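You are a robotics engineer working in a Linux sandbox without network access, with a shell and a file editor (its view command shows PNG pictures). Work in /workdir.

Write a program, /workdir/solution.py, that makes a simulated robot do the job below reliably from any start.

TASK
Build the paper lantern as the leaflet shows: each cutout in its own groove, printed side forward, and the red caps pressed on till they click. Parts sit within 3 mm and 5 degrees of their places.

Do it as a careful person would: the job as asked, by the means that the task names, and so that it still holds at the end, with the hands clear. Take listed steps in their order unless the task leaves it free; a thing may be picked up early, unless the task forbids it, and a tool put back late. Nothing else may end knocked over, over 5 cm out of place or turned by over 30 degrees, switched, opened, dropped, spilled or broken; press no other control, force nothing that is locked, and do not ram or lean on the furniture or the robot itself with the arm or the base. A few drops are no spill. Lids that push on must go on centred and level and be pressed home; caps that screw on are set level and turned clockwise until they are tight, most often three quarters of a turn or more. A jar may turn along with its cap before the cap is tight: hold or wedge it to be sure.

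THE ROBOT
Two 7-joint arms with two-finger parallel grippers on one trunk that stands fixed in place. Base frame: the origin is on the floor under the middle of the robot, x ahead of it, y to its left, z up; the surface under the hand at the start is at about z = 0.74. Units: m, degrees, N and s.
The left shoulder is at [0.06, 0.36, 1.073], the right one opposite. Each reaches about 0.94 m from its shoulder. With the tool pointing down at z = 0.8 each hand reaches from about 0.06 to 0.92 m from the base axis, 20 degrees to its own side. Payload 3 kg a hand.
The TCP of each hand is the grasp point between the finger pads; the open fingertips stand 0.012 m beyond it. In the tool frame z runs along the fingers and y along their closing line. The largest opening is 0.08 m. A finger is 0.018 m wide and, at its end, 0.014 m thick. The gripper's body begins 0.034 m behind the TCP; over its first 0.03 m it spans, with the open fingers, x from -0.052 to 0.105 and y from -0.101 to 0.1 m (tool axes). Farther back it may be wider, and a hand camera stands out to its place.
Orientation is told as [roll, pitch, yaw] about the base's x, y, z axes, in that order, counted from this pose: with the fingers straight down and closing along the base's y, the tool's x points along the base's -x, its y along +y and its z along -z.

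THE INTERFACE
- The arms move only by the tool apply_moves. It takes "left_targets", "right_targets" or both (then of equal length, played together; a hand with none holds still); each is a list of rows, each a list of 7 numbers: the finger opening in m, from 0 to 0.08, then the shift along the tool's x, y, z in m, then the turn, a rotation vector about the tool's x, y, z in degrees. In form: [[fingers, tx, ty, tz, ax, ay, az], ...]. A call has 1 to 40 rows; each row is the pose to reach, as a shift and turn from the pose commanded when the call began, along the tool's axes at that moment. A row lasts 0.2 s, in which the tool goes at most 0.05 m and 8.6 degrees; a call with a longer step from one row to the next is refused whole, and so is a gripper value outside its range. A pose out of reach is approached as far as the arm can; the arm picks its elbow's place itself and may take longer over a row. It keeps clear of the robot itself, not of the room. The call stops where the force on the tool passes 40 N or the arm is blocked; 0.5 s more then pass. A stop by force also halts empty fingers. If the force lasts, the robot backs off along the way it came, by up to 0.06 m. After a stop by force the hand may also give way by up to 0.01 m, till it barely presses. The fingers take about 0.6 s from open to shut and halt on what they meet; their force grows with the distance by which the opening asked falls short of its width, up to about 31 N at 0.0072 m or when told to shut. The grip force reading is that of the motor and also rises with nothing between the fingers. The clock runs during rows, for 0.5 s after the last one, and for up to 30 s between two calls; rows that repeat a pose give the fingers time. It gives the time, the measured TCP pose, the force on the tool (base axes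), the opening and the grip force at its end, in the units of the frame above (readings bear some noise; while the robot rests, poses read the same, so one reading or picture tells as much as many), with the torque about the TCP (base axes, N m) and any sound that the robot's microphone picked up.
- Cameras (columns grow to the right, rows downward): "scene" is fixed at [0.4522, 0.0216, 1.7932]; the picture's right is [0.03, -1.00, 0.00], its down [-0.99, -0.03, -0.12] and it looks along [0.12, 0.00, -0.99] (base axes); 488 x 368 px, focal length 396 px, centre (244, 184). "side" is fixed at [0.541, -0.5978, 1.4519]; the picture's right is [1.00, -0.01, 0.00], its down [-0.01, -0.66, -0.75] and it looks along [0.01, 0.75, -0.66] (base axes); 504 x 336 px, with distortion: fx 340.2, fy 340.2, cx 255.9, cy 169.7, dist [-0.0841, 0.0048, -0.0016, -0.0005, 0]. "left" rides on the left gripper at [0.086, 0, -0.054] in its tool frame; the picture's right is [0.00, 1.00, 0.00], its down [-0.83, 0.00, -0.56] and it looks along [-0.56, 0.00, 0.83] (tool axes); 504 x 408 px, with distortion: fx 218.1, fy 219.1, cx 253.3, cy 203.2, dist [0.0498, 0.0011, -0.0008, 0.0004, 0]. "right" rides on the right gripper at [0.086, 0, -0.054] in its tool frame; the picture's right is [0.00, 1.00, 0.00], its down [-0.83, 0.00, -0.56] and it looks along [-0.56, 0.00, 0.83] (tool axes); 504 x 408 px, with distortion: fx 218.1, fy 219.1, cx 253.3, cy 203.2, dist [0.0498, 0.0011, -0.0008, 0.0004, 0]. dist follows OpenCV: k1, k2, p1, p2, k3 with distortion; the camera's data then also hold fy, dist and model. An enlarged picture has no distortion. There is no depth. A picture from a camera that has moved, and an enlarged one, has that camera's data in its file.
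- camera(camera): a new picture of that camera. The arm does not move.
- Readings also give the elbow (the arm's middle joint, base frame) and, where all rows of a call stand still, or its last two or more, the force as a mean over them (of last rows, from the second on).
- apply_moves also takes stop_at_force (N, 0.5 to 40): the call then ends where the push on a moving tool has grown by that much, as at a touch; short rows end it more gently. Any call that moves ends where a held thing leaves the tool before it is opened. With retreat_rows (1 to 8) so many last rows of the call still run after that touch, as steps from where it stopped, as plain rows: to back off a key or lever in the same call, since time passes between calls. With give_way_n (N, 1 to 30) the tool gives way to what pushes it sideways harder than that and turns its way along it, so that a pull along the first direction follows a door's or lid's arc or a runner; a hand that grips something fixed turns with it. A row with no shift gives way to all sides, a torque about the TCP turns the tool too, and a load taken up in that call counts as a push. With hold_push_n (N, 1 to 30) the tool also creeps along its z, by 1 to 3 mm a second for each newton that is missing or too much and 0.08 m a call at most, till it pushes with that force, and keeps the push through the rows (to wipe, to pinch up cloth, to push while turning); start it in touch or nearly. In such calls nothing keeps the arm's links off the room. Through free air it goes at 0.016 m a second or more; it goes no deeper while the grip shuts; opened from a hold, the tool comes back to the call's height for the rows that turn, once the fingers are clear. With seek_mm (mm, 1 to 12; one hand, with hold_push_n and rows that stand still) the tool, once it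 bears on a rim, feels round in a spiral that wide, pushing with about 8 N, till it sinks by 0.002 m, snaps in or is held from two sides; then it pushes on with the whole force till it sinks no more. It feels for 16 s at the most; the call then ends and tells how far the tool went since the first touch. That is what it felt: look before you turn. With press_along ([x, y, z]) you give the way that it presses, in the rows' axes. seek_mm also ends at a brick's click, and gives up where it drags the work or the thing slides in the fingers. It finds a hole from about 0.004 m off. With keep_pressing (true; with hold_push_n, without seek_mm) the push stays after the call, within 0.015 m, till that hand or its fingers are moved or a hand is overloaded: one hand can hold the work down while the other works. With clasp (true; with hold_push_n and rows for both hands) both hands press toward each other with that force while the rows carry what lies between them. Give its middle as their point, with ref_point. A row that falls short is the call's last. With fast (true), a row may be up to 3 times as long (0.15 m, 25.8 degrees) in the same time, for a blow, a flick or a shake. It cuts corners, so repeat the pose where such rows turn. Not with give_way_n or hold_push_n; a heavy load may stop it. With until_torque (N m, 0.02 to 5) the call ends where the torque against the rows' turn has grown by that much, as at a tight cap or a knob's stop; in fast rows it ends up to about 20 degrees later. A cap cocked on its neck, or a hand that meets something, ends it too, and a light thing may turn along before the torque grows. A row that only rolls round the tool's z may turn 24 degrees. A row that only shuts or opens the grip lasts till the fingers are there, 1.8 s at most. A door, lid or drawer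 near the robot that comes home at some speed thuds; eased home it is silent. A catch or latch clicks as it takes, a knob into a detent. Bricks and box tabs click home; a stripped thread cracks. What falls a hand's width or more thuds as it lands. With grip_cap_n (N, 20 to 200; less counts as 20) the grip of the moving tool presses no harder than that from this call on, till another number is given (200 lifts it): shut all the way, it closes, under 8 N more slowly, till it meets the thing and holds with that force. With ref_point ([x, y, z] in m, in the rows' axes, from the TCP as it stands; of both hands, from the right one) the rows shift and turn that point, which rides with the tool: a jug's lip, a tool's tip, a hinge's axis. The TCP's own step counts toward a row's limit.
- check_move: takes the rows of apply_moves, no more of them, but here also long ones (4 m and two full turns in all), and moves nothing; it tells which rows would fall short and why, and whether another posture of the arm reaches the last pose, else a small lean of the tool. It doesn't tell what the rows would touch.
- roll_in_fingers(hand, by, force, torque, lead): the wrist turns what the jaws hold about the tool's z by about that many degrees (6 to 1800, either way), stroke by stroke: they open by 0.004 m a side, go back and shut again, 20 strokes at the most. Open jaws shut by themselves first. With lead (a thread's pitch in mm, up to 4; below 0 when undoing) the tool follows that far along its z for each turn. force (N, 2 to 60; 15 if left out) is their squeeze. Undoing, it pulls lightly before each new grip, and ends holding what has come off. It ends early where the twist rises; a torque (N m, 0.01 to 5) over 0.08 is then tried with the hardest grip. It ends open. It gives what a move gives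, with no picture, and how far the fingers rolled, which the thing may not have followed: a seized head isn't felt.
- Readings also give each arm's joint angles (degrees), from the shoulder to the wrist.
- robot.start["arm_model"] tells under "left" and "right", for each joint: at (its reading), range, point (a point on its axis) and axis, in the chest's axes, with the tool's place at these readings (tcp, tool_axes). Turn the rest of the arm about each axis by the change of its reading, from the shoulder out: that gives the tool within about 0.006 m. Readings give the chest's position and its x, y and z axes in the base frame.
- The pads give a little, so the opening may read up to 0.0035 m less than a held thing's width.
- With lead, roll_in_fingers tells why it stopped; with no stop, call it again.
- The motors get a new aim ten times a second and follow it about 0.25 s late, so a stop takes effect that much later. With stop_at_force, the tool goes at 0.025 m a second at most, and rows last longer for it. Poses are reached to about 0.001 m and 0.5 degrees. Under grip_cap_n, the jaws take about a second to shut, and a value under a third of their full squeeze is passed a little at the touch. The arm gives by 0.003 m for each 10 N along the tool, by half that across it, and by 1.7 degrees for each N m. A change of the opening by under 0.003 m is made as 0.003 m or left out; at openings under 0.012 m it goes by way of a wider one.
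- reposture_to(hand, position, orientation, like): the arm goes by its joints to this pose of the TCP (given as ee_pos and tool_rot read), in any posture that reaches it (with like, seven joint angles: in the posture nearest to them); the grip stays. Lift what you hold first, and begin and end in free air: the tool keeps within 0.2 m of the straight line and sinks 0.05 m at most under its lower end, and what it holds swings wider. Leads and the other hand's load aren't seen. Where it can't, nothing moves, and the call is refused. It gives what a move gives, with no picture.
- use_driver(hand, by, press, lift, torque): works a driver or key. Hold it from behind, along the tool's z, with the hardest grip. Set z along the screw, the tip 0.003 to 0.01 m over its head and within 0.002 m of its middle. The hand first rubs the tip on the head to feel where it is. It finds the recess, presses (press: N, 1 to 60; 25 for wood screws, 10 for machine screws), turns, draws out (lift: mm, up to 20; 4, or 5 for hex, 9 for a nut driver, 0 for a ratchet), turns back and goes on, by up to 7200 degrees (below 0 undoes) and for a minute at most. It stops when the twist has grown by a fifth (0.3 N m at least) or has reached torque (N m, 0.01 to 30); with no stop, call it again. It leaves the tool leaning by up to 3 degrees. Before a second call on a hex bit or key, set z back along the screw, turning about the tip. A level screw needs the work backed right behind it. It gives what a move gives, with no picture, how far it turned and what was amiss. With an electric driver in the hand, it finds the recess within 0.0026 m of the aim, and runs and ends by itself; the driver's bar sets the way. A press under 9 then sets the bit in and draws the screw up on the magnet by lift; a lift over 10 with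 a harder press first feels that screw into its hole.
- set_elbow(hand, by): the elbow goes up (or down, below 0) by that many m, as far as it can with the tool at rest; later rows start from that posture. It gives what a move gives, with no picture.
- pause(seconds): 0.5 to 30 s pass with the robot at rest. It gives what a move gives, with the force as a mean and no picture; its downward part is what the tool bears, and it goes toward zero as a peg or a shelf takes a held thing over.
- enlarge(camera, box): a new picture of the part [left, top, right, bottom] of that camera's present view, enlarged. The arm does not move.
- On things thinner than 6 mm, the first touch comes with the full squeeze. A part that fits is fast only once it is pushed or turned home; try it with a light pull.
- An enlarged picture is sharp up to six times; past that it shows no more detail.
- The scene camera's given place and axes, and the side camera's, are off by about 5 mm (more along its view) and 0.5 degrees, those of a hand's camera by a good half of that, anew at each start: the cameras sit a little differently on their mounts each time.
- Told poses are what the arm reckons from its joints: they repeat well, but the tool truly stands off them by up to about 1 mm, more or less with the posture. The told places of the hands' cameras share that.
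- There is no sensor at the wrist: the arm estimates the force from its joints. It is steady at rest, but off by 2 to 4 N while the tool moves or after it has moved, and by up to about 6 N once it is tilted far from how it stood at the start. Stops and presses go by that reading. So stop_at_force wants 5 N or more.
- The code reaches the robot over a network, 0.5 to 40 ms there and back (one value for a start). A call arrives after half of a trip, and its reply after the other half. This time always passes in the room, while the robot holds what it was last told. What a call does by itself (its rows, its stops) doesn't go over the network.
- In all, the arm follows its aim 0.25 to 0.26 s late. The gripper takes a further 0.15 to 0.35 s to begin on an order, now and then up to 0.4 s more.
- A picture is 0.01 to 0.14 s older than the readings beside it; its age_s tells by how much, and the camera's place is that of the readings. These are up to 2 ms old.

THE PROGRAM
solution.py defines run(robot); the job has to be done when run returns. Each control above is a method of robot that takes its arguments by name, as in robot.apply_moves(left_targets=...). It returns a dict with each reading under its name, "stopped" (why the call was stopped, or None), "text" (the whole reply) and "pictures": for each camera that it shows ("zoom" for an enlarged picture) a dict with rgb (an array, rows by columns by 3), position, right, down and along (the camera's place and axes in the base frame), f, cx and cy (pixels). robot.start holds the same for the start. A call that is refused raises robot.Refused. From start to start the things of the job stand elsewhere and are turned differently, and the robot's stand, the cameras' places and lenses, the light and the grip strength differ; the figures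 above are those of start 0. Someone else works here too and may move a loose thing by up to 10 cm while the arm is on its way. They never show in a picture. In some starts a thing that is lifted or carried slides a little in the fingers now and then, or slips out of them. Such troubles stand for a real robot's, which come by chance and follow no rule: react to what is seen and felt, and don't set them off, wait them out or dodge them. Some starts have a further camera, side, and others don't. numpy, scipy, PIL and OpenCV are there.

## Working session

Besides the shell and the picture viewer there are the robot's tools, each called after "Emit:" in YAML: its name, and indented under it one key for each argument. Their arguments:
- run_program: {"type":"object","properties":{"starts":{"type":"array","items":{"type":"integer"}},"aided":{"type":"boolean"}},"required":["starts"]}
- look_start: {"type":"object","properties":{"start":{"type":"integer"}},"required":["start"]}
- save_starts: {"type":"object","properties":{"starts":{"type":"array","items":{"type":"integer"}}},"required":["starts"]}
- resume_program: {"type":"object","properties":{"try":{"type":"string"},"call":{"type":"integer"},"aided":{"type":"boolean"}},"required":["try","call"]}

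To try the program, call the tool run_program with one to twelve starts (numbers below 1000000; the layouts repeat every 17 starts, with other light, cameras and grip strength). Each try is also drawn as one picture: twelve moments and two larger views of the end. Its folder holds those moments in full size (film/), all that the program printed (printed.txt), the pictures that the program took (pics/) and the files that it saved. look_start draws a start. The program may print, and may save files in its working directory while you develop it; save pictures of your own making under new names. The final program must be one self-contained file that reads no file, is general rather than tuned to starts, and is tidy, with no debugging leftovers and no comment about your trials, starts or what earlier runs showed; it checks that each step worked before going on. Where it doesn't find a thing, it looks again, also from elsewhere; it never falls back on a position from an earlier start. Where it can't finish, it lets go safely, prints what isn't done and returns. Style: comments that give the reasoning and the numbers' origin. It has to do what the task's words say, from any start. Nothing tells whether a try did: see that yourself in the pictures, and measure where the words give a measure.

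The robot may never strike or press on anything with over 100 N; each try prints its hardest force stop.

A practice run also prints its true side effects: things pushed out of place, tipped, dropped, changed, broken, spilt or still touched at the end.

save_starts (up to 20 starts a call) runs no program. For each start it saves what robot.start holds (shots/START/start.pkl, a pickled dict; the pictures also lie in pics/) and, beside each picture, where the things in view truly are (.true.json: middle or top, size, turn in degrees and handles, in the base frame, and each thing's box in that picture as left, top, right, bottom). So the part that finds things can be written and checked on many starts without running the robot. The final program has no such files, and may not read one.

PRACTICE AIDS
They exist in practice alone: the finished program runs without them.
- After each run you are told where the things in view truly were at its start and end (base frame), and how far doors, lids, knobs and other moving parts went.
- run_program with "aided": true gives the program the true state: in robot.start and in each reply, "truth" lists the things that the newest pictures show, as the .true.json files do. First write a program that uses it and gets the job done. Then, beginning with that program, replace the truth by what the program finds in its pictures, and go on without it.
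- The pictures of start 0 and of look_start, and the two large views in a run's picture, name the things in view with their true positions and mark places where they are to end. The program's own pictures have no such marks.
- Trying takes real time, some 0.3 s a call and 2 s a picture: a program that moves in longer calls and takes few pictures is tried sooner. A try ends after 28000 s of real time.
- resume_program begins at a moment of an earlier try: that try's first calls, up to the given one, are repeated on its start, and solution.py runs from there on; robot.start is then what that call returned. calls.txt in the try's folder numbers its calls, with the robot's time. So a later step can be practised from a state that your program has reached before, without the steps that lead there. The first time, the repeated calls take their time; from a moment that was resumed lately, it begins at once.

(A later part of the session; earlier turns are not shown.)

```bash
cd /workdir && cat src/40_arm.py src/45_kinds.py
```

```text
# ----------------------------------------------------------------------------------------------
# One arm: reach, moves, grip and camera
# ----------------------------------------------------------------------------------------------

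# From robot.start["arm_model"]: shoulder to elbow, elbow to wrist, and the wrist's place,
# which is so far behind the TCP and so far off the tool's axis.
UPPER_ARM, FOREARM, WRIST_BEHIND, WRIST_ASIDE = 0.3266, 0.3928, 0.207, 0.088
FOLDED = 0.212    # from shoulder to wrist with the elbow at the end of its range
FOREARM_KINK = 12.1    # degrees between the forearm's roll axis and the line from elbow to wrist
WIDE_OPEN = 0.08


class Trouble(Exception):
    """A step didn't work and may be tried again. `lost` is the body that has to be found anew, if any."""

    def __init__(self, message, lost=None):
        super().__init__(message)
        self.lost = lost


class DeadEnd(Trouble):
    """Trying again helps only if a fresh look shows things to be otherwise."""


class Hand:
    def __init__(self, robot, side):
        self.robot, self.side = robot, side
        self.sign = 1 if side == "left" else -1
        model, self.lens = robot.start["arm_model"][side], robot.start["pictures"][side]
        self.shoulder = np.add(model["point"][0], robot.start["chest position"])
        self.roll_range = model["range"][6]
        self.mount = Body(None, MOUNT, (3, 3, 3, 0.4, 0.4, 0.4))    # the camera's stated error
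        self.base = np.eye(4)    # brings this arm's told poses into line with the other's
        self.reply = robot.start
        self.opening = min(self.width, WIDE_OPEN)
        self.held, self.held_width, self.clicks = None, 0.0, 0
        self.offset = np.eye(4)    # from the readings to the poses that the pictures tell
        self.T = self.reading()
        self.sync(View(self.lens, self.mount))

    @property
    def width(self):
        return self.reply[self.side + "_width"]

    @property
    def wound_up(self):
        """Straight moves let the first and third joints creep against each other, till the elbow sticks out."""
        first, _, third = self.reply[self.side + "_joint angles"][:3]
        return max(abs(first), abs(third)) > 85

    def reading(self):
        R = Rotation.from_euler("xyz", self.reply[self.side + "_tool_rot"], degrees=True).as_matrix()
        return pose(self.reply[self.side + "_ee_pos"] + self.offset[:3, 3], R @ FINGERS_DOWN @ self.offset[:3, :3])

    def sync(self, view):
        """Things are measured from the poses that the pictures tell, so bring the readings into line with those."""
        seen = view.carrier.T
        self.T = pose(self.T[:3, 3] + seen[:3, 3] - self.reading()[:3, 3], seen[:3, :3])
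        self.offset = np.eye(4)
        told = self.reading()
        self.offset = pose(seen[:3, 3] - told[:3, 3], told[:3, :3].T @ seen[:3, :3])

    def spare_reach(self, T):
        """By how much (m) the arm could stretch further at this pose."""
        local = T[:3, :3].T @ (T[:3, 3] - self.shoulder) - (0, 0, WRIST_BEHIND)
        return UPPER_ARM + FOREARM - np.hypot(np.hypot(*local[:2]) - WRIST_ASIDE, local[2])

    def posture(self, T):
        """With the elbow up: the wrist's place, its bend, how far that is turned away from downward,
        and its roll from the middle of its range (degrees)."""
        z = T[:3, 2]
        flange = T[:3, 3] - WRIST_BEHIND * z
        forearm = flange - self.shoulder
        for _ in range(4):
            aside = unit(forearm - z * (forearm @ z))
            wrist = flange - WRIST_ASIDE * aside
            line = wrist - self.shoulder
            span = np.linalg.norm(line)
            cosine = (span ** 2 + FOREARM ** 2 - UPPER_ARM ** 2) / (2 * span * FOREARM)
            dip = np.arccos(np.clip(cosine, -1, 1)) + np.radians(FOREARM_KINK)
            line /= span
            forearm = np.cos(dip) * line - np.sin(dip) * unit(UP - line * line[2])
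        roll = self.sign * np.degrees(np.arctan2(-aside @ T[:3, 1], -aside @ T[:3, 0]))
        swivel = angle_between(np.cross(forearm, z), np.cross(UP, line))
        return wrist, angle_between(forearm, z), swivel, wrap(roll - np.mean(self.roll_range))

    def strain(self, T):
        """A cost that grows as the arm nears full stretch, the end of a joint or a straight wrist."""
        spare = self.spare_reach(T) / MM
        if spare < 1.5:
            return np.inf
        wrist, bend, swivel, rolled = self.posture(T)
        roll = np.ptp(self.roll_range) / 2 - abs(rolled)
        if roll < 4 or not 12 < bend < 165 or swivel > 125 or np.linalg.norm(wrist - self.shoulder) < FOLDED + 0.03:
            return np.inf
        near_ends = max(0, 30 - roll) + max(0, 30 - bend) + max(0, swivel - 90)
        return 0.2 * max(0, 20 - spare) + 0.1 * near_ends + (165 - roll) / 200

    def within_reach(self, T, spare=1 * MM):
        """The pose, drawn in level toward the shoulder if the arm is too short for it."""
        for _ in range(4):
            lack = spare - self.spare_reach(T)
            if lack > 0:
                T = shifted(T, lack * unit((self.shoulder - T[:3, 3]) * (1, 1, 0)))
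        return T

    def twist(self, T):
        """The tool's turn about its own axis, counted so that it never wraps within the wrist's range."""
        level = swing(T[:3, 2], -UP) @ T[:3, :3] @ FINGERS_DOWN
        toward = T[:3, 3] - self.shoulder
        roll = np.mean(self.roll_range) + (self.posture(T)[3] if angle_between(T[:3, 2], -UP) > 30 else 0)
        about = np.degrees(np.arctan2(toward[1], toward[0])) + self.sign * roll
        return about + wrap(heading(level) - about)

    def line(self, A, B, step=0.04):
        """Poses from A (left out) to B: a straight line, turning the way that the wrist can."""
        (ta, tb), za = (self.twist(A), self.twist(B)), A[:3, 2]
        if gap(A, B)[1] < 20:
            tb = ta + wrap(tb - ta)
        lean = rotvec(swing(za, B[:3, 2]))
        count = int(max(gap(A, B)[0] / step, (abs(tb - ta) + 1.5 * np.linalg.norm(lean)) / 8)) + 1
        return [pose(A[:3, 3] + t * (B[:3, 3] - A[:3, 3]),
                     swing(-UP, turn(t * lean) @ za) @ turn((0, 0, ta + t * (tb - ta))) @ FINGERS_DOWN)
                for t in np.arange(1, count + 1) / count]

    def play(self, poses, **options):
        """One call of apply_moves. False if it was stopped or fell short."""
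        back = inverse(self.T)
        rows = [[float(v) for v in (self.opening, *(back @ T)[:3, 3], *rotvec(back @ T))] for T in poses]
        try:
            self.reply = self.robot.apply_moves(**{self.side + "_targets": rows}, **options)
        except self.robot.Refused as refusal:
            raise Trouble(f"a move was refused ({refusal})")
        arrived = not self.reply["stopped"] and "out of reach" not in self.reply["text"]
        self.clicks += any(sound in str(self.reply.get("heard")) for sound in ("snap", "click"))
        # Each call misses its aim by a fresh 0.3 mm or so, while the next one's rows count from the aim.
        # So after a short move the aim is the better guess of where they start, after a long one the reading.
        miss = poses[-1][:3, 3] - self.reading()[:3, 3]
        trust = max(0.0, 0.75 - gap(self.T, poses[-1])[0] / 0.2) * (arrived and np.linalg.norm(miss) < 2 * MM)
        self.T = shifted(self.reading(), trust * miss)
        self.check_load()
        return arrived

    def reposture(self, T, like):
        """Go to the pose by the joints, into the posture nearest to these angles. False if the arm can't."""
        orientation = Rotation.from_matrix(T[:3, :3] @ FINGERS_DOWN).as_euler("xyz", degrees=True)
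        try:
            self.reply = self.robot.reposture_to(hand=self.side, position=T[:3, 3].tolist(),
                                                 orientation=orientation.tolist(), like=[float(a) for a in like])
        except self.robot.Refused:
            return False
        self.T = self.reading()
        self.check_load()
        return not self.reply["stopped"]

    def check_load(self):
        if self.held and (self.width < self.held_width / 2 - 1 * MM or "left the tool" in self.reply["text"]):
            part = self.forget_load()
            raise Trouble(f"the {part.name} slipped out of the fingers", part)

    def forget_load(self):
        part, self.held = self.held, None
        part.T, part.hand = self.T @ part.T, None
        return part

    def move(self, *goals, step=0.04, rest=0, **options):
        """Go straight from goal to goal and rest at the last for so many rows. False if it didn't get there."""
        way = [T for A, B in zip((self.T, *goals), goals) for T in self.line(A, B, step)]
        poses = [self.within_reach(T) for T in way + way[-1:] * rest]
        if max(gap(self.T, T)[1] for T in goals) < 20 and len(poses) <= 40:
            return self.play(poses, **options)
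        # 20 rows turn by 160 degrees at most. A tilted tool swings the elbow out fast, so it turns in short pieces.
        size = 4 if max(angle_between(T[:3, 2], -UP) for T in poses) > 30 else 20
        for i in range(0, len(poses), size):
            arrived = self.play(poses[i:i + size], **options)
            self.tuck_elbow()
            if not arrived:
                return False
        return True

    def tuck_elbow(self):
        """Bring the elbow back to the top if it has swung outward, where a wall may stand."""
        if self.sign * (self.reply[self.side + "_elbow"][1] - self.shoulder[1]) > 0.08:
            with contextlib.suppress(self.robot.Refused):
                self.reply = self.robot.set_elbow(hand=self.side, by=0.3)
                self.T = self.reading()
                self.check_load()

    def set_opening(self, opening, **options):
        self.opening = opening
        self.play([self.T], **options)

    def bodies(self):
        """The hand as the other one has to see it."""
        return [Body(gripper_shape(round(self.width / 2 / MM)), self.reading()), Body(HAND_REST, self.reading())]

    def look(self, points=None, margin=12):
        """A picture from where the hand is, enlarged to just hold these points (base frame)."""
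        lens = self.lens
        size = np.array(lens["rgb"].shape[1::-1], float)
        low, high = np.zeros(2), size
        if points is not None:
            local = apply(inverse(self.T @ self.mount.T), points)
            flat = np.clip(local[:, :2] / np.maximum(local[:, 2:], 0.01), -1.3, 1.3)
            flat *= 1 + lens.get("dist", [0])[0] * np.sum(flat ** 2, 1, keepdims=True)
            pixels = np.clip(flat * lens["f"] + (lens["cx"], lens["cy"]), 0, size)
            # Past six times, enlarging adds no detail.
            part = size * np.clip(np.max((np.ptp(pixels, axis=0) + 2 * margin) / size), 1 / 6, 1)
            low = np.clip((pixels.min(0) + pixels.max(0) - part) / 2, 0, size - part)
            high = low + part
        reply = self.robot.enlarge(camera=self.side, box=[int(round(v)) for v in (*low, *high)])
        gripper = Body(gripper_shape(round(self.width / 2 / MM * 4) / 4), np.eye(4), hand=self)
        view = View(reply["pictures"]["zoom"], self.mount, [gripper] + [self.held] * bool(self.held))
        view.carrier.T = self.base @ view.carrier.T
        self.sync(view)
        return view


class Room:
    """A map of how high things stand. Nothing on the table overhangs, so where a hand is clear of
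    this map, so is its way straight up."""

    CELL, CORNER, CELLS = 2 * MM, np.array([0.0, -0.8]), (650, 850)
    MARGINS = (2, 4, 8, 14)    # mm

    def __init__(self, bodies, table):
        heights = np.full(self.CELLS, table, np.float32)
        pieces = [apply(body.T, solid.corners) for body in bodies for solid in body.shape.solids]
        for corners in sorted(pieces, key=lambda c: c[:, 2].max()):
            cells = np.round((corners[:, 1::-1] - self.CORNER[::-1]) / self.CELL * 16).astype(np.int32)
            cv2.fillConvexPoly(heights, cv2.convexHull(cells), float(corners[:, 2].max()), shift=4)
        self.grown = [cv2.dilate(heights, cv2.getStructuringElement(cv2.MORPH_ELLIPSE, (m + 1, m + 1)))
                      for m in self.MARGINS]

    def heights(self, points, grown=0):
        cells = np.clip(np.round((points[:, :2] - self.CORNER) / self.CELL).astype(int), 0, np.array(self.CELLS) - 1)
        return self.grown[grown][cells[:, 0], cells[:, 1]]

    def margin(self, points, loose):
        """The widest of the margins (mm) that the points keep. Those not `loose` (fingertips)
        are meant to come close to what is under them."""
        kept = 0
        for i, margin in enumerate(self.MARGINS):
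            if np.any(points[:, 2] - np.where(loose, margin, 0.5) * MM < self.heights(points, i)):
                break
            kept = margin
        return kept

    def clearance(self, hand, T, opening):
        """The margin that a hand, with its wrist, keeps at a pose."""
        own = hand_skin(round(opening / 2 / MM))
        points = np.vstack([apply(T, own), hand.posture(T)[0] + WRIST_BALL])
        return self.margin(points, np.r_[own[:, 2] < 0, np.ones(len(WRIST_BALL), bool)])


WRIST_BALL = lathe([(25, -68), (55, -45), (72, 0)], sides=16).skin(8 * MM)


@functools.lru_cache(maxsize=None)
def hand_skin(half):
    return np.vstack([gripper_shape(half).skin, HAND_REST.skin])
# ----------------------------------------------------------------------------------------------
# How each kind of part is held
# ----------------------------------------------------------------------------------------------

def tool_at(x, z, spin, lean):
    """The tool's pose in a part's axes. It leans about its closing line; above 0 lifts the camera."""
    return pose((x * MM, 0, z * MM), turn((0, 0, spin)) @ FINGERS_DOWN @ turn((0, lean, 0)))


def tip_depth(lean):
    """How far (mm) the lowest corner of a fingertip, which is 18 wide, lies under the TCP."""
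    return FINGERTIP * np.cos(np.radians(lean)) + 9 * abs(np.sin(np.radians(lean)))


def spins(step):
    return [(upright(0, 0, 0, a), 0.0) for a in range(0, 360, step)]


@dataclasses.dataclass(eq=False)
class Kind:
    shape: Shape
    width: float        # mm between the pads
    room: float         # mm more than that are opened to take it
    grips: list         # (tool's pose in the part's axes, cost)
    turns: list         # (pose, cost): how else the part may be thought to stand when it is taken
    entry: float        # mm above its seat at which it meets the frame
    slack: tuple        # how far a close look may correct its pose (see Body)


def card_grips():
    """By the top bar, the TCP 3 mm under the edge. The camera lies in the card's plane and sees
    its lower corner only from beyond its end, so the hand goes toward one end."""
    grips = []
    for side, offset, lean in itertools.product((0, 180), (15, 25, 35, 45, 55, 0, -15, -30, -45), spread(24, 8)):
        G = upright(0, 0, 0, side) @ tool_at(-offset, CARD_HEIGHT - 15 + tip_depth(lean), 0, lean)
        blind = abs((G @ MOUNT)[0, 3]) < (CARD_HALF + 15) * MM
        grips.append((G, 0.08 * abs(offset - 15) + 0.15 * abs(lean) + 12 * blind))
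    return grips


# A card can rock by 2.5 degrees in its stand's slot. Taking it rocked gains 5 mm of reach a degree.
ROCKED = [(pose(rotation=turn((a, 0, 0))), 0.8 * abs(a)) for a in (0, -1.2, 1.2, -2.4, 2.4)]
CARDS = Kind(CARD, 2.06, 20, card_grips(), ROCKED, WALL_TOP - FLOOR, (2, 2, 1, 1.5, 0.5, 1))
# The fingertips stay 2.5 mm above a ring's rim, 2 mm above the roof's plate, 2.5 mm above a cap's foot.
# Beside the mat's edge a tealight or cap may have to be taken higher up, which holds it less well.
TEALIGHTS = Kind(TEALIGHT, 36.9, 14, [(tool_at(0, z + tip_depth(a), 0, a), 0.1 * abs(a) + cost)
                                      for a in spread(32, 8) for z, cost in ((8.5, 0), (12, 4))],
                 spins(10), RING_TOP - FLOOR, (2, 2, 2, 5, 5, 0.01))
ROOFS = Kind(ROOF, 26, 16, [(tool_at(0, 9 + tip_depth(a), spin, a), 0.2 * abs(a) + 3 * abs(np.cos(np.radians(spin))))
                            for a in spread(16, 8) for spin in range(0, 180, 15)],
             spins(180), PIN_TOP - WALL_TOP, (2, 2, 2, 2, 2, 2))
CAPS = Kind(CAP, 18, 12, [(tool_at(0, z + tip_depth(a), 0, a), 0.3 * abs(a) + cost)
                          for a in spread(24, 6) for z, cost in ((2.5, 0), (9.5, 6))],
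            spins(10), PIN_TOP - WALL_TOP - ROOF_PLATE, (2, 2, 1, 1, 1, 0.01))


def odd_card_grips(name):
    """For a card that lies anyhow: by its faces anywhere round its rim, or across a bar with one finger
    in its window. A bar is taken with the fingertips flush with its far face, as it may lie on something."""
    rim = [((x, 0, z), (0, 0, inward)) for x in spread(60, 20) for z, inward in ((0, 1), (CARD_HEIGHT, -1))]
    rim += [((s * CARD_HALF, 0, z), (-s, 0, 0)) for z in np.arange(15, 91, 12.5) for s in (-1, 1)]
    grips = []
    for (edge, inward), s in itertools.product(np.array(rim), (-1, 1)):
        normal = np.array([0, s, 0])
        toward = pose(edge * MM, np.column_stack([np.cross(normal, inward), normal, inward]))
        for lean in spread(45, 15):
            G = toward @ pose((0, 0, (15 - tip_depth(lean)) * MM), turn((0, lean, 0)))
            grips.append((G, 0.03 * abs(lean), CARDS.width))
        depths = [in_window(name, *(edge + d * inward)[::2]) for d in range(40)]
        bar = next((d for d in range(26) if depths[d] >= 0), None)
        if bar and depths[bar + 13] > 11:    # the finger, opened by 6, fits into the window
            for closing, lean in itertools.product((inward, -inward), spread(45, 15)):
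                axes = np.column_stack([np.cross(closing, normal), closing, normal])
                G = pose((edge + bar / 2 * inward - tip_depth(lean) * normal) * MM, axes @ turn((0, lean, 0)))
                grips.append((G, 2 + 0.2 * abs(lean), bar))
    return [(G, cost, width) for G, cost, width in grips
            if HAND_REST.outside(apply(inverse(G), CARD.skin)).min() > 5 * MM
            and gripper_shape(0).solids[0].outside(apply(inverse(G), CARD.skin)).min() > 3 * MM]


def odd_roof_grips(knob_up):
    """By the knob, or else from beneath across the middle bar, leaving the knob free for the other hand."""
    if knob_up:
        return [(spin @ G, cost, ROOFS.width) for G, cost in ROOFS.grips for spin, _ in ROOFS.turns]
    under = [pose((0, y * MM, ROOF_PLATE * MM), turn((180, 0, 0))) for y in (-33, 33)]
    return [(T @ tool_at(0, tip_depth(lean), spin, lean), 0.05 * abs(lean), 29.8)
            for T in under for spin in (90, 270) for lean in spread(30, 10)]


def odd_round_grips(kind):
    """Across a tealight or cap from any side. To stand it up again, the hand can lean by 50 degrees with
    the camera up or by 25 with it down; what lean is left over costs."""
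    return [(tool_at(0, 10, spin, lean) @ pose((x * MM, 0, -back * MM)),
             0.02 * abs(lean) + 0.2 * max(0, lean - 50, -lean - 25) + 0.3 * abs(x) + 0.2 * back, kind.width)
            for spin in range(0, 360, 10) for lean in range(-105, 121, 15) for x in (-6, 0, 6) for back in (0, 4, 8)]


def flame_grips():
    """A tealight by its flame, which is 8.8 wide. That keeps the camera above the frame's walls."""
    return [(tool_at(0, 23 + tip_depth(lean), spin, lean) @ pose((x * MM, 0, 0)), 15 + 0.1 * abs(lean) + abs(x), 8.8)
            for spin in range(0, 360, 10) for lean in range(-32, 49, 8) for x in (-5, 0, 5)]


def fetching_grips(part):
    """From above and turned any way, only to fetch a tealight or cap that lies on its side out of a tight spot."""
    corners = np.vstack([apply(part.T, solid.corners) for solid in part.shape.solids])
    middle, grips = apply(part.T, (0, 0, 10 * MM)), []
    for yaw, lean in itertools.product(range(0, 360, 15), spread(32, 16)):
        T = shifted(tool_at(0, tip_depth(lean) - 5, yaw, lean), middle)    # the fingertips 5 mm under its middle
        across = apply(inverse(T), corners)[:, 1]
        T = T @ pose((0, (across.min() + across.max()) / 2, 0))
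        grips.append((inverse(part.T) @ T, 25 + 0.1 * abs(lean), np.ptp(across) / MM))
    return grips


class Part(Body):
    """A thing to be built in. `seat` is its pose in the frame's axes once it is; `slot` is a card's pose
    in the axes of its `stand` till it is taken; `rested_at` is where it was taken from."""

    def __init__(self, kind, T, name):
        super().__init__(kind.shape, T, kind.slack, name=name)
        self.kind, self.seat, self.stand, self.slot = kind, None, None, None
        self.rested_at = T
        self.shown = self.clicked = self.odd_grip = False

    def odd_grips(self):
        """(Tool's pose, cost, width in mm) of grips that won't do for setting it in, but for getting hold of it."""
        if self.kind is ROOFS:
            return odd_roof_grips(knob_up=self.T[2, 2] > 0)
        if self.kind is CARDS:
            return odd_card_grips(self.name)
        return odd_round_grips(self.kind) + fetching_grips(self) + flame_grips() * (self.kind is TEALIGHTS)

    def needs_hand_over(self, toward_hand):
        """Whether setting it down won't put an odd grip from this side (its own axes) right."""
        return self.kind is CARDS or self.kind is ROOFS and toward_hand[2] < 0

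    def look_alikes(self, T):
        """The poses that its colour can't tell from this one: a roof's other side up, a round part turned anyhow."""
        if self.kind is CARDS:
            return [T]
        if self.kind is ROOFS:
            return [T, T @ pose((0, 0, ROOF_PLATE * MM), turn((180, 0, 0)))]
        middle = self.patches()[0].mean(0)
        angles = [(0, 0), (180, 0), *itertools.product((45, 90, 135), range(0, 360, 45))]
        return pose(apply(T, middle) - middle) @ turns_about(Rotation.from_euler("xz", angles, degrees=True), middle)

    def like_last(self, T):
        """The diffuser is the same however it is flipped, the roof when turned round: the way nearest its last."""
        axes = {"diffuser": np.eye(3), "roof": [UP]}.get(self.name, [])
        flips = turns_about(Rotation.from_rotvec(np.pi * np.vstack([np.zeros(3), *axes])), self.shape.bounds.mean(0))
        return min(T @ flips, key=lambda flipped: gap(flipped, self.T)[1])

    def patches(self):
        """Points spread evenly over its surface, and their normals."""
        if self.shape is CARD:
            cells = itertools.product(spread(72.7, 4.55), (-1, 1), np.arange(2.3, CARD_HEIGHT, 4.52))
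            points = np.array([(x, y, z) for x, y, z in cells if in_window(self.name, x, z) < 0])
            return points * MM, points * (0, 1, 0)
        spacing = np.ptp(self.shape.bounds, axis=0).max() / 16
        points = evenly(np.vstack([s.skin(spacing / 3) for s in self.shape.solids]), spacing)
        outside, step = self.shape.outside, 0.2 * MM
        slopes = np.stack([outside(points + d) - outside(points - d) for d in step * np.eye(3)], 1) / (2 * step)
        bare = np.linalg.norm(slopes, axis=1) > 0.6    # not where two of its solids meet
        return points[bare], unit(slopes[bare])
```

```bash
cd /workdir && cat src/47_colour.py src/50_bench.py
```

```text
# ----------------------------------------------------------------------------------------------
# Finding a part by its colour, however it lies
# ----------------------------------------------------------------------------------------------

TABLE_TOP = Body(Shape([box(-2000, 3000, -3000, 3000, -50, 0)]), pose((0, 0, TABLE)))


def shares(rgb):
    """The shares of red and green in a colour."""
    return rgb[..., :2] / rgb.sum(-1, keepdims=True)


def tint(rgb):
    """Those shares and the log of the brightness, each in units of how much it varies with light and camera."""
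    rgb = np.asarray(rgb, np.float32) + 1
    return np.concatenate([shares(rgb) / np.float32([0.02, 0.015]), np.log(rgb.sum(-1, keepdims=True)) / 0.5], -1)


def colour_in(view, body, others=()):
    """The colour of most of a body's pixels. Seen from above that is its top, which mirrors the table least."""
    ends = view.lines_of_sight().reshape(-1, 3)
    shown = view.visible(ends, others) & ~view.visible(ends, [body], -0.5 * MM)
    return np.median(view.smooth[::2, ::2].reshape(-1, 3)[shown], 0)


class Clue:
    """Where a picture (at half its size) has a part's colour rather than that of the known body that
    belongs there: 1 if so, 0 where it can't tell, else only -0.3, so that thin bars survive blurring.
    Only lines of sight that pass through a ball (middle, radius) can speak for the part."""

    def __init__(self, view, colour, bodies, ball):
        self.view, self.blurred = view, {}
        ends = view.lines_of_sight()
        size, ends = ends.shape[:2], ends.reshape(-1, 3)
        depths = {}
        for body in [TABLE_TOP, *bodies, *view.blockers]:
            into = inverse(view.place(body))
            way = body.shape.entry(apply(into, view.camera[:3, 3]), apply(into, ends), 0.5 * MM)
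            depths[body] = 2 * way.reshape(size)
        solid = [body for body in depths if body.shape is not CARD]
        self.depth = np.min([depths[body] for body in solid], 0)
        seen, own = tint(view.smooth[::2, ::2]), tint(colour)
        away = np.linalg.norm(seen - own, axis=2)
        # Strong colours vary more. Where the known body looks like the part, the picture tells nothing.
        usual = 2 * (3 + 0.25 * np.linalg.norm((own - tint((1, 1, 1)))[:2])) - away
        telling = np.ones(size)
        for body, depth in depths.items():
            shows = (depth <= self.depth) & (depth < 2)
            if not shows.any():
                continue
            near = ndimage.binary_dilation(shows, iterations=2)
            typical = np.median(seen[shows], 0) if body.colour is None else tint(body.colour)
            unusual = np.linalg.norm(seen - typical, axis=2)
            if body.shape is CARD:    # it may hide the part, or show it through its window
                telling[near & (unusual < away)] = 0
            else:
                usual[near] = np.minimum(usual, unusual)[near]
                telling[near] = np.clip(telling[near], 0, max(0, np.linalg.norm(typical - own) / 2 - 0.3))
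        eye = view.camera[:3, 3]
        through = np.linalg.norm(np.cross(unit(ends - eye), ball[0] - eye), axis=1).reshape(size) < ball[1]
        self.likeness = (np.clip((usual - away) / 2, -0.3, through) * telling).astype(np.float32)

    def coverage(self, poses, points, normals, blur):
        """The likeness, blurred over so many mm, summed over the silhouette of these points at each pose."""
        view = self.view
        local = (inverse(view.camera) @ poses)[:, :3].astype(np.float32)
        x, y, z = placed = np.moveaxis(local[..., :3] @ points.T + local[..., 3:], 1, 0)
        facing = -np.sum(placed * np.moveaxis(local[..., :3] @ normals.T, 1, 0), 0)
        z = np.maximum(z, 0.01)
        sigma = np.clip(round(blur * MM * view.f / np.median(z[:, 0])) / 2, 0.3, 30)
        if (sigma, blur) not in self.blurred:
            softened = cv2.GaussianBlur(self.likeness, (0, 0), sigma)
            self.blurred[sigma, blur] = np.dstack([softened, self.depth + (4 + blur) * MM]).astype(np.float32)
        column, row = ((v / z * view.f + float(c)) / 2 for v, c in zip((x, y), view.centre))
        likeness, limit = cv2.split(cv2.remap(self.blurred[sigma, blur], column, row, cv2.INTER_LINEAR))
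        # A patch's area in the picture; held in check close to the camera, where few points would count for all.
        return np.mean(likeness * (z < limit) * np.maximum(facing, 0) / np.maximum(z, 0.2) ** 3, 1)

    def guesses(self, points, count, rng):
        """Random poses with one of these points behind a pixel of the colour, mostly low over what is known there."""
        weight = np.maximum(cv2.blur(self.likeness, (2, 2)), 0).ravel().astype(float) ** 3 + 1e-9
        row, column = np.unravel_index(rng.choice(len(weight), count, p=weight / weight.sum()), self.likeness.shape)
        rays = np.c_[(2 * np.c_[column, row] - self.view.centre) / self.view.f, np.ones(count)]
        depth = self.depth[row, column] - np.ptp(points, axis=0).max() * rng.random(count) ** 2
        poses = turns_about(Rotation.random(count, rng), np.zeros(3))
        poses[:, :3, 3] = apply(self.view.camera, rays * depth[:, None])
        poses[:, :3, 3] -= np.einsum("nij,nj->ni", poses[:, :3, :3], rng.choice(points, count))
        return poses


def hunt(views, part, bodies, spot, reach, likely):
    """The poses, within reach of a spot, at which a part best explains its colour in the views:
    best first and one for each place.

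    Many guesses each keep the best of 16 random changes, in ever smaller steps and ever sharper pictures."""
    points, normals = np.float32(part.patches())
    middle, size = part.shape.bounds.mean(0), np.ptp(points, axis=0).max()
    clues, rng = [Clue(view, part.colour, bodies, (spot, reach + size / 2)) for view in views], np.random.default_rng(0)
    angles = list(itertools.product(range(0, 360, 45), (0, 180)))
    flips = turns_about(Rotation.from_euler("yz", angles, degrees=True), middle)

    def merit(poses, fineness):
        some = rng.permutation(len(points))[:16 * fineness]
        beyond = np.linalg.norm(poses[:, :3, :3] @ middle + poses[:, :3, 3] - spot, axis=1) > reach
        blur = size / MM / fineness / 2
        return sum(clue.coverage(poses, points[some], normals[some], blur) for clue in clues) - 1e3 * beyond

    def best_of(poses, fineness, count):
        """No place gets more than a third of them, so that a patch of like colour can't take all."""
        poses = poses[np.argsort(-merit(poses, fineness))][:20 * count]
        centres = poses[:, :3, :3] @ middle + poses[:, :3, 3]
        better_nearby = [np.sum(np.linalg.norm(centres[:i] - c, axis=1) < size / 2) for i, c in enumerate(centres)]
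        return poses[np.less(better_nearby, count / 3)][:count]

    best = np.vstack([clue.guesses(points, 2000, rng) for clue in clues])
    for fineness, count, flipped in ((8, 240, 0), (16, 90, 6), (16, 45, 4), (32, 30, 2), (64, 12, 0), (128, 6, 0)):
        best = best_of(best, fineness, count)
        # The place is often right before the turn is, so the best ones also go on turned over and round.
        best = np.vstack([best, *(T @ flips[1:] for T in best[:flipped]), np.reshape(likely, (-1, 4, 4))])
        for _ in range(12):
            steps = rng.normal(size=(16 * len(best), 6)) * rng.random((16 * len(best), 1)) / fineness
            steps[::16] = 0
            changes = turns_about(Rotation.from_rotvec(3 * steps[:, 3:]), rng.choice(points, len(steps)))
            changes[:, :3, 3] += size * steps[:, :3]
            tries = np.repeat(best, 16, axis=0) @ changes
            best = tries[16 * np.arange(len(best)) + merit(tries, fineness).reshape(-1, 16).argmax(1)]
    return best_of(best, 128, 3)
# ----------------------------------------------------------------------------------------------
# What stands where, and moving the hands safely above it
# ----------------------------------------------------------------------------------------------

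ON_MAT = TABLE + MAT_HEIGHT * MM
SAFE_HEIGHT = ON_MAT + (WALL_TOP + 30 + 15) * MM    # 15 mm over the finished lantern's knob
FLAT = (4, 4, 1.5, 0.3, 0.3, 2)    # slack of a thing that stands level
POSTURE = (0.3, 0.3, 0.3, 0.05, 0.05, 0.05)    # slack of a told pose of the tool
TOUCH = 8.0    # N; the force reading drifts by up to 6


class OutOfView(Trouble):
    pass


def eye_pose(eye, yaw, pitch=0.0):
    """The tool's pose that puts its camera at `eye`; at pitch 0 that looks 34 degrees ahead of straight down."""
    R = turn((0, 0, yaw)) @ turn((0, pitch, 0)) @ FINGERS_DOWN
    return pose(eye - R @ MOUNT[:3, 3], R)


class Bench:
    def __init__(self, robot):
        self.hands = self.left, self.right = [Hand(robot, side) for side in ("left", "right")]
        self.mat = self.frame = self.keep_out = None
        self.stands, self.parts = [], []

    def other(self, hand):
        return self.left if hand is self.right else self.right

    def bodies(self, *without):
        """All that is known to stand on the table."""
        known = [self.mat, self.keep_out, self.frame, *self.stands, *self.parts]
        return [b for b in known if b and not b.hand and b not in without]

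    def room(self, *without):
        return Room(self.bodies(*without), TABLE)

    def riders(self, body):
        """The parts that sit in the frame, or in a stand."""
        return [p for p in self.parts if not p.hand and (p.stand is body or body is self.frame and p.seat is not None)]

    def raised(self, hand, T, spare=0.0):
        """The pose, lifted till the hand and its load pass over everything."""
        points = hand_skin(round(WIDE_OPEN / 2 / MM))
        if hand.held:
            points = np.vstack([points, apply(hand.held.T, hand.held.shape.bounds)])
        tops = [apply(p.T, p.shape.bounds)[:, 2].max() for p in self.parts if not p.hand]
        height = max([SAFE_HEIGHT] + [top + 15 * MM for top in tops])
        return shifted(T, UP * max(0.0, height + spare - apply(T, points)[:, 2].min()))

    def rise(self, hand, spare=0.0):
        top = self.raised(hand, hand.T, spare)
        if gap(hand.T, top)[0] > 2 * MM and not hand.move(top, step=0.025) and hand.reply["stopped"]:
            raise Trouble(f"the {hand.side} hand was stopped on its way up")

    def travel(self, hand, goal, alone=True):
        """Up, and over to above the goal. The other hand first gets out of the way."""
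        if alone:
            self.park(self.other(hand))
        if hand.wound_up:
            self.park(hand)
        hand.tuck_elbow()
        self.rise(hand)
        way = [self.raised(hand, T) for T in hand.line(hand.T, self.raised(hand, goal))]
        if not hand.move(*way, rest=2) and hand.reply["stopped"]:
            raise Trouble(f"the {hand.side} hand was stopped on its way")

    def park(self, hand):
        """High up in front of its own shoulder. Going by the joints brings the elbow back to the top;
        the tool may sink by 50 mm on such a way."""
        home = pose(hand.shoulder + (0.29, 0.05 * hand.sign, 0.03), FINGERS_DOWN)
        if gap(hand.T, home)[0] > 0.02 or hand.wound_up:
            self.rise(hand, 0.05)
            if not hand.reposture(home, like=(0, -50, 0, 155, 0, 75, 0)):
                hand.move(home)

    def look_at(self, body, slant=20, yaws=range(-80, 81, 20), hands=None, distance=0.28, through=None):
        """A close picture of a body, `slant` degrees off straight down, from where it shows best."""
        corners = apply(body.T, body.shape.bounds)
        samples = apply(body.T, body.shape.skin[::max(1, len(body.shape.skin) // 40)]) + 2 * MM * UP
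        options, room = [], self.room()
        for hand, yaw in itertools.product(hands or [h for h in self.hands if not h.held], yaws):
            eye = corners.mean(0) + turn((0, 0, yaw)) @ turn((0, -slant, 0)) @ UP * distance
            T = hand.within_reach(self.raised(hand, eye_pose(eye, yaw)), 5 * MM)
            seen_from = (T @ MOUNT)[:3, 3]
            hidden = np.zeros(len(samples), bool)
            for other in self.bodies(through or body, self.mat, *self.riders(through or body)):
                into = inverse(other.T)
                hidden |= other.shape.hides(apply(into, seen_from), apply(into, samples), 2 * MM)
            cost = hand.strain(T) + 30 * hidden.mean() + 100 * np.linalg.norm(seen_from - eye)
            if room.clearance(hand, T, WIDE_OPEN):
                options.append((cost + 3 * gap(hand.T, T)[0], hand, T))
        cost, hand, T = min(options, key=lambda option: option[0], default=(np.inf, None, None))
        if cost == np.inf:
            raise OutOfView(f"no camera gets a view of the {body.name}")
        self.travel(hand, T)
        return hand.look(corners, margin=14)

    def look_around(self, part, place, distance):
        """Pictures from three sides of the place (a Body) where a part may lie."""
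        views = []
        for yaws in ((-30, -10, 10, 30), (-110, -90, -70, -50), (50, 70, 90, 110)):
            with contextlib.suppress(OutOfView):
                views.append(self.look_at(place, 28, yaws, distance=distance, through=part))
        return views

    def floor_under(self, points):
        """The mat's level under points that lie over it by 2 mm or more, else the table's."""
        if not self.mat:
            return TABLE
        inside = MAT.bounds.max(0) - np.abs(apply(inverse(self.mat.T), points))
        return np.where(inside[..., :2].min(-1) > 2 * MM, ON_MAT, TABLE)

    def sunk(self, body):
        """How deep a body, at the pose that pictures gave it, would lie in the mat or the table."""
        points = apply(body.T, body.shape.skin)
        return max(0.0, np.max(self.floor_under(points) - points[:, 2]))

    def lifted(self, body):
        """Its pose, raised out of the mat or the table by up to the 2 mm that a height may be mismeasured."""
        return shifted(body.T, UP * min(self.sunk(body), 2 * MM))

    def note_slot(self, card):
        """A card that fell stands in a slot again if it is on edge, with its foot between a stand's posts."""
        for stand in self.stands:
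            off = inverse(stand.T) @ card.T
            x, y, z = off[:3, 3] / MM
            if abs(x) < 20 and abs(y) < 70 and STAND_FLOOR / 2 < z < STAND_TOP - 5 and off[2, 2] > 0.98:
                foot = np.array([x, round(2 * y / SLOT_PITCH) * SLOT_PITCH / 2, z]) * MM
                card.stand, card.slot = stand, pose(foot, swing(off[:3, 1], (0, np.sign(off[1, 1]), 0)) @ off[:3, :3])
                card.T = stand.T @ card.slot

    def put(self, body, T):
        """Note a new pose of a body. What sits in it goes along."""
        for part in self.riders(body):
            part.T = T @ inverse(body.T) @ part.T
        body.T = T

    def refit(self, views, body, reach=0.0, slack=None, enough=0.65):
        """Correct a standing body's pose from pictures, searching `reach` mm around; True if it is there."""
        roof = [p for p in self.riders(body) if p.kind is ROOFS]
        others, twin = self.bodies(body, *roof), Body(ROOFED_FRAME if roof else body.shape, body.T, name=body.name)
        in_slot = getattr(body, "stand", None)
        if in_slot:
            # Seen edge-on, a card is a few thin lines. Its slot holds the foot, so only its lean is open.
            twin.T, slack, reaches = body.stand.T @ body.slot, (2, 0.4, 1, 1.5, 0.3, 0.4), (1, 0.6, 0.4)
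            snap(views[-1:], twin, grid_moves(spread(4, 1), about_x=spread(5, 0.25)), 0.3, others)
        else:
            turns = np.abs(body.shape.bounds[:, :2]).max() > 0.05    # the small parts are round
            coarse, fine = spread(reach, 1.5), spread(1.5, 0.5)
            snap(views[-1:], twin, grid_moves(coarse, coarse, about_z=spread(reach / 4 * turns, 1)), 0.9, others)
            snap(views[-1:], twin, grid_moves(fine, fine, about_z=spread(0.8 * turns, 0.4)), 0.3, others)
            reaches = (1, 0.6, 0.4) if body.shape is CARD else (2.5, 1.5, 0.8, 0.4)
        # The last picture counts as it is told; those from other postures may be off by a little.
        apart = [v.carrier.loosen(POSTURE) for v in views if gap(v.carrier.T, views[-1].carrier.T)[0] > 5 * MM]
        if twin.loosen(slack or body.slack).slack is FLAT:
            twin.prior = upright(*twin.T[:2, 3], ON_MAT, heading(twin.T))
        fit(views, [twin], others, reaches, apart)
        found = twin.support > enough and twin.seen >= 12
        if found:
            # A card counts as upright in its slot. The pads will make it so: one that leans may lift its stand.
            self.put(body, pose(twin.T[:3, 3], body.T[:3, :3]) if in_slot else twin.T)
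        return found
```

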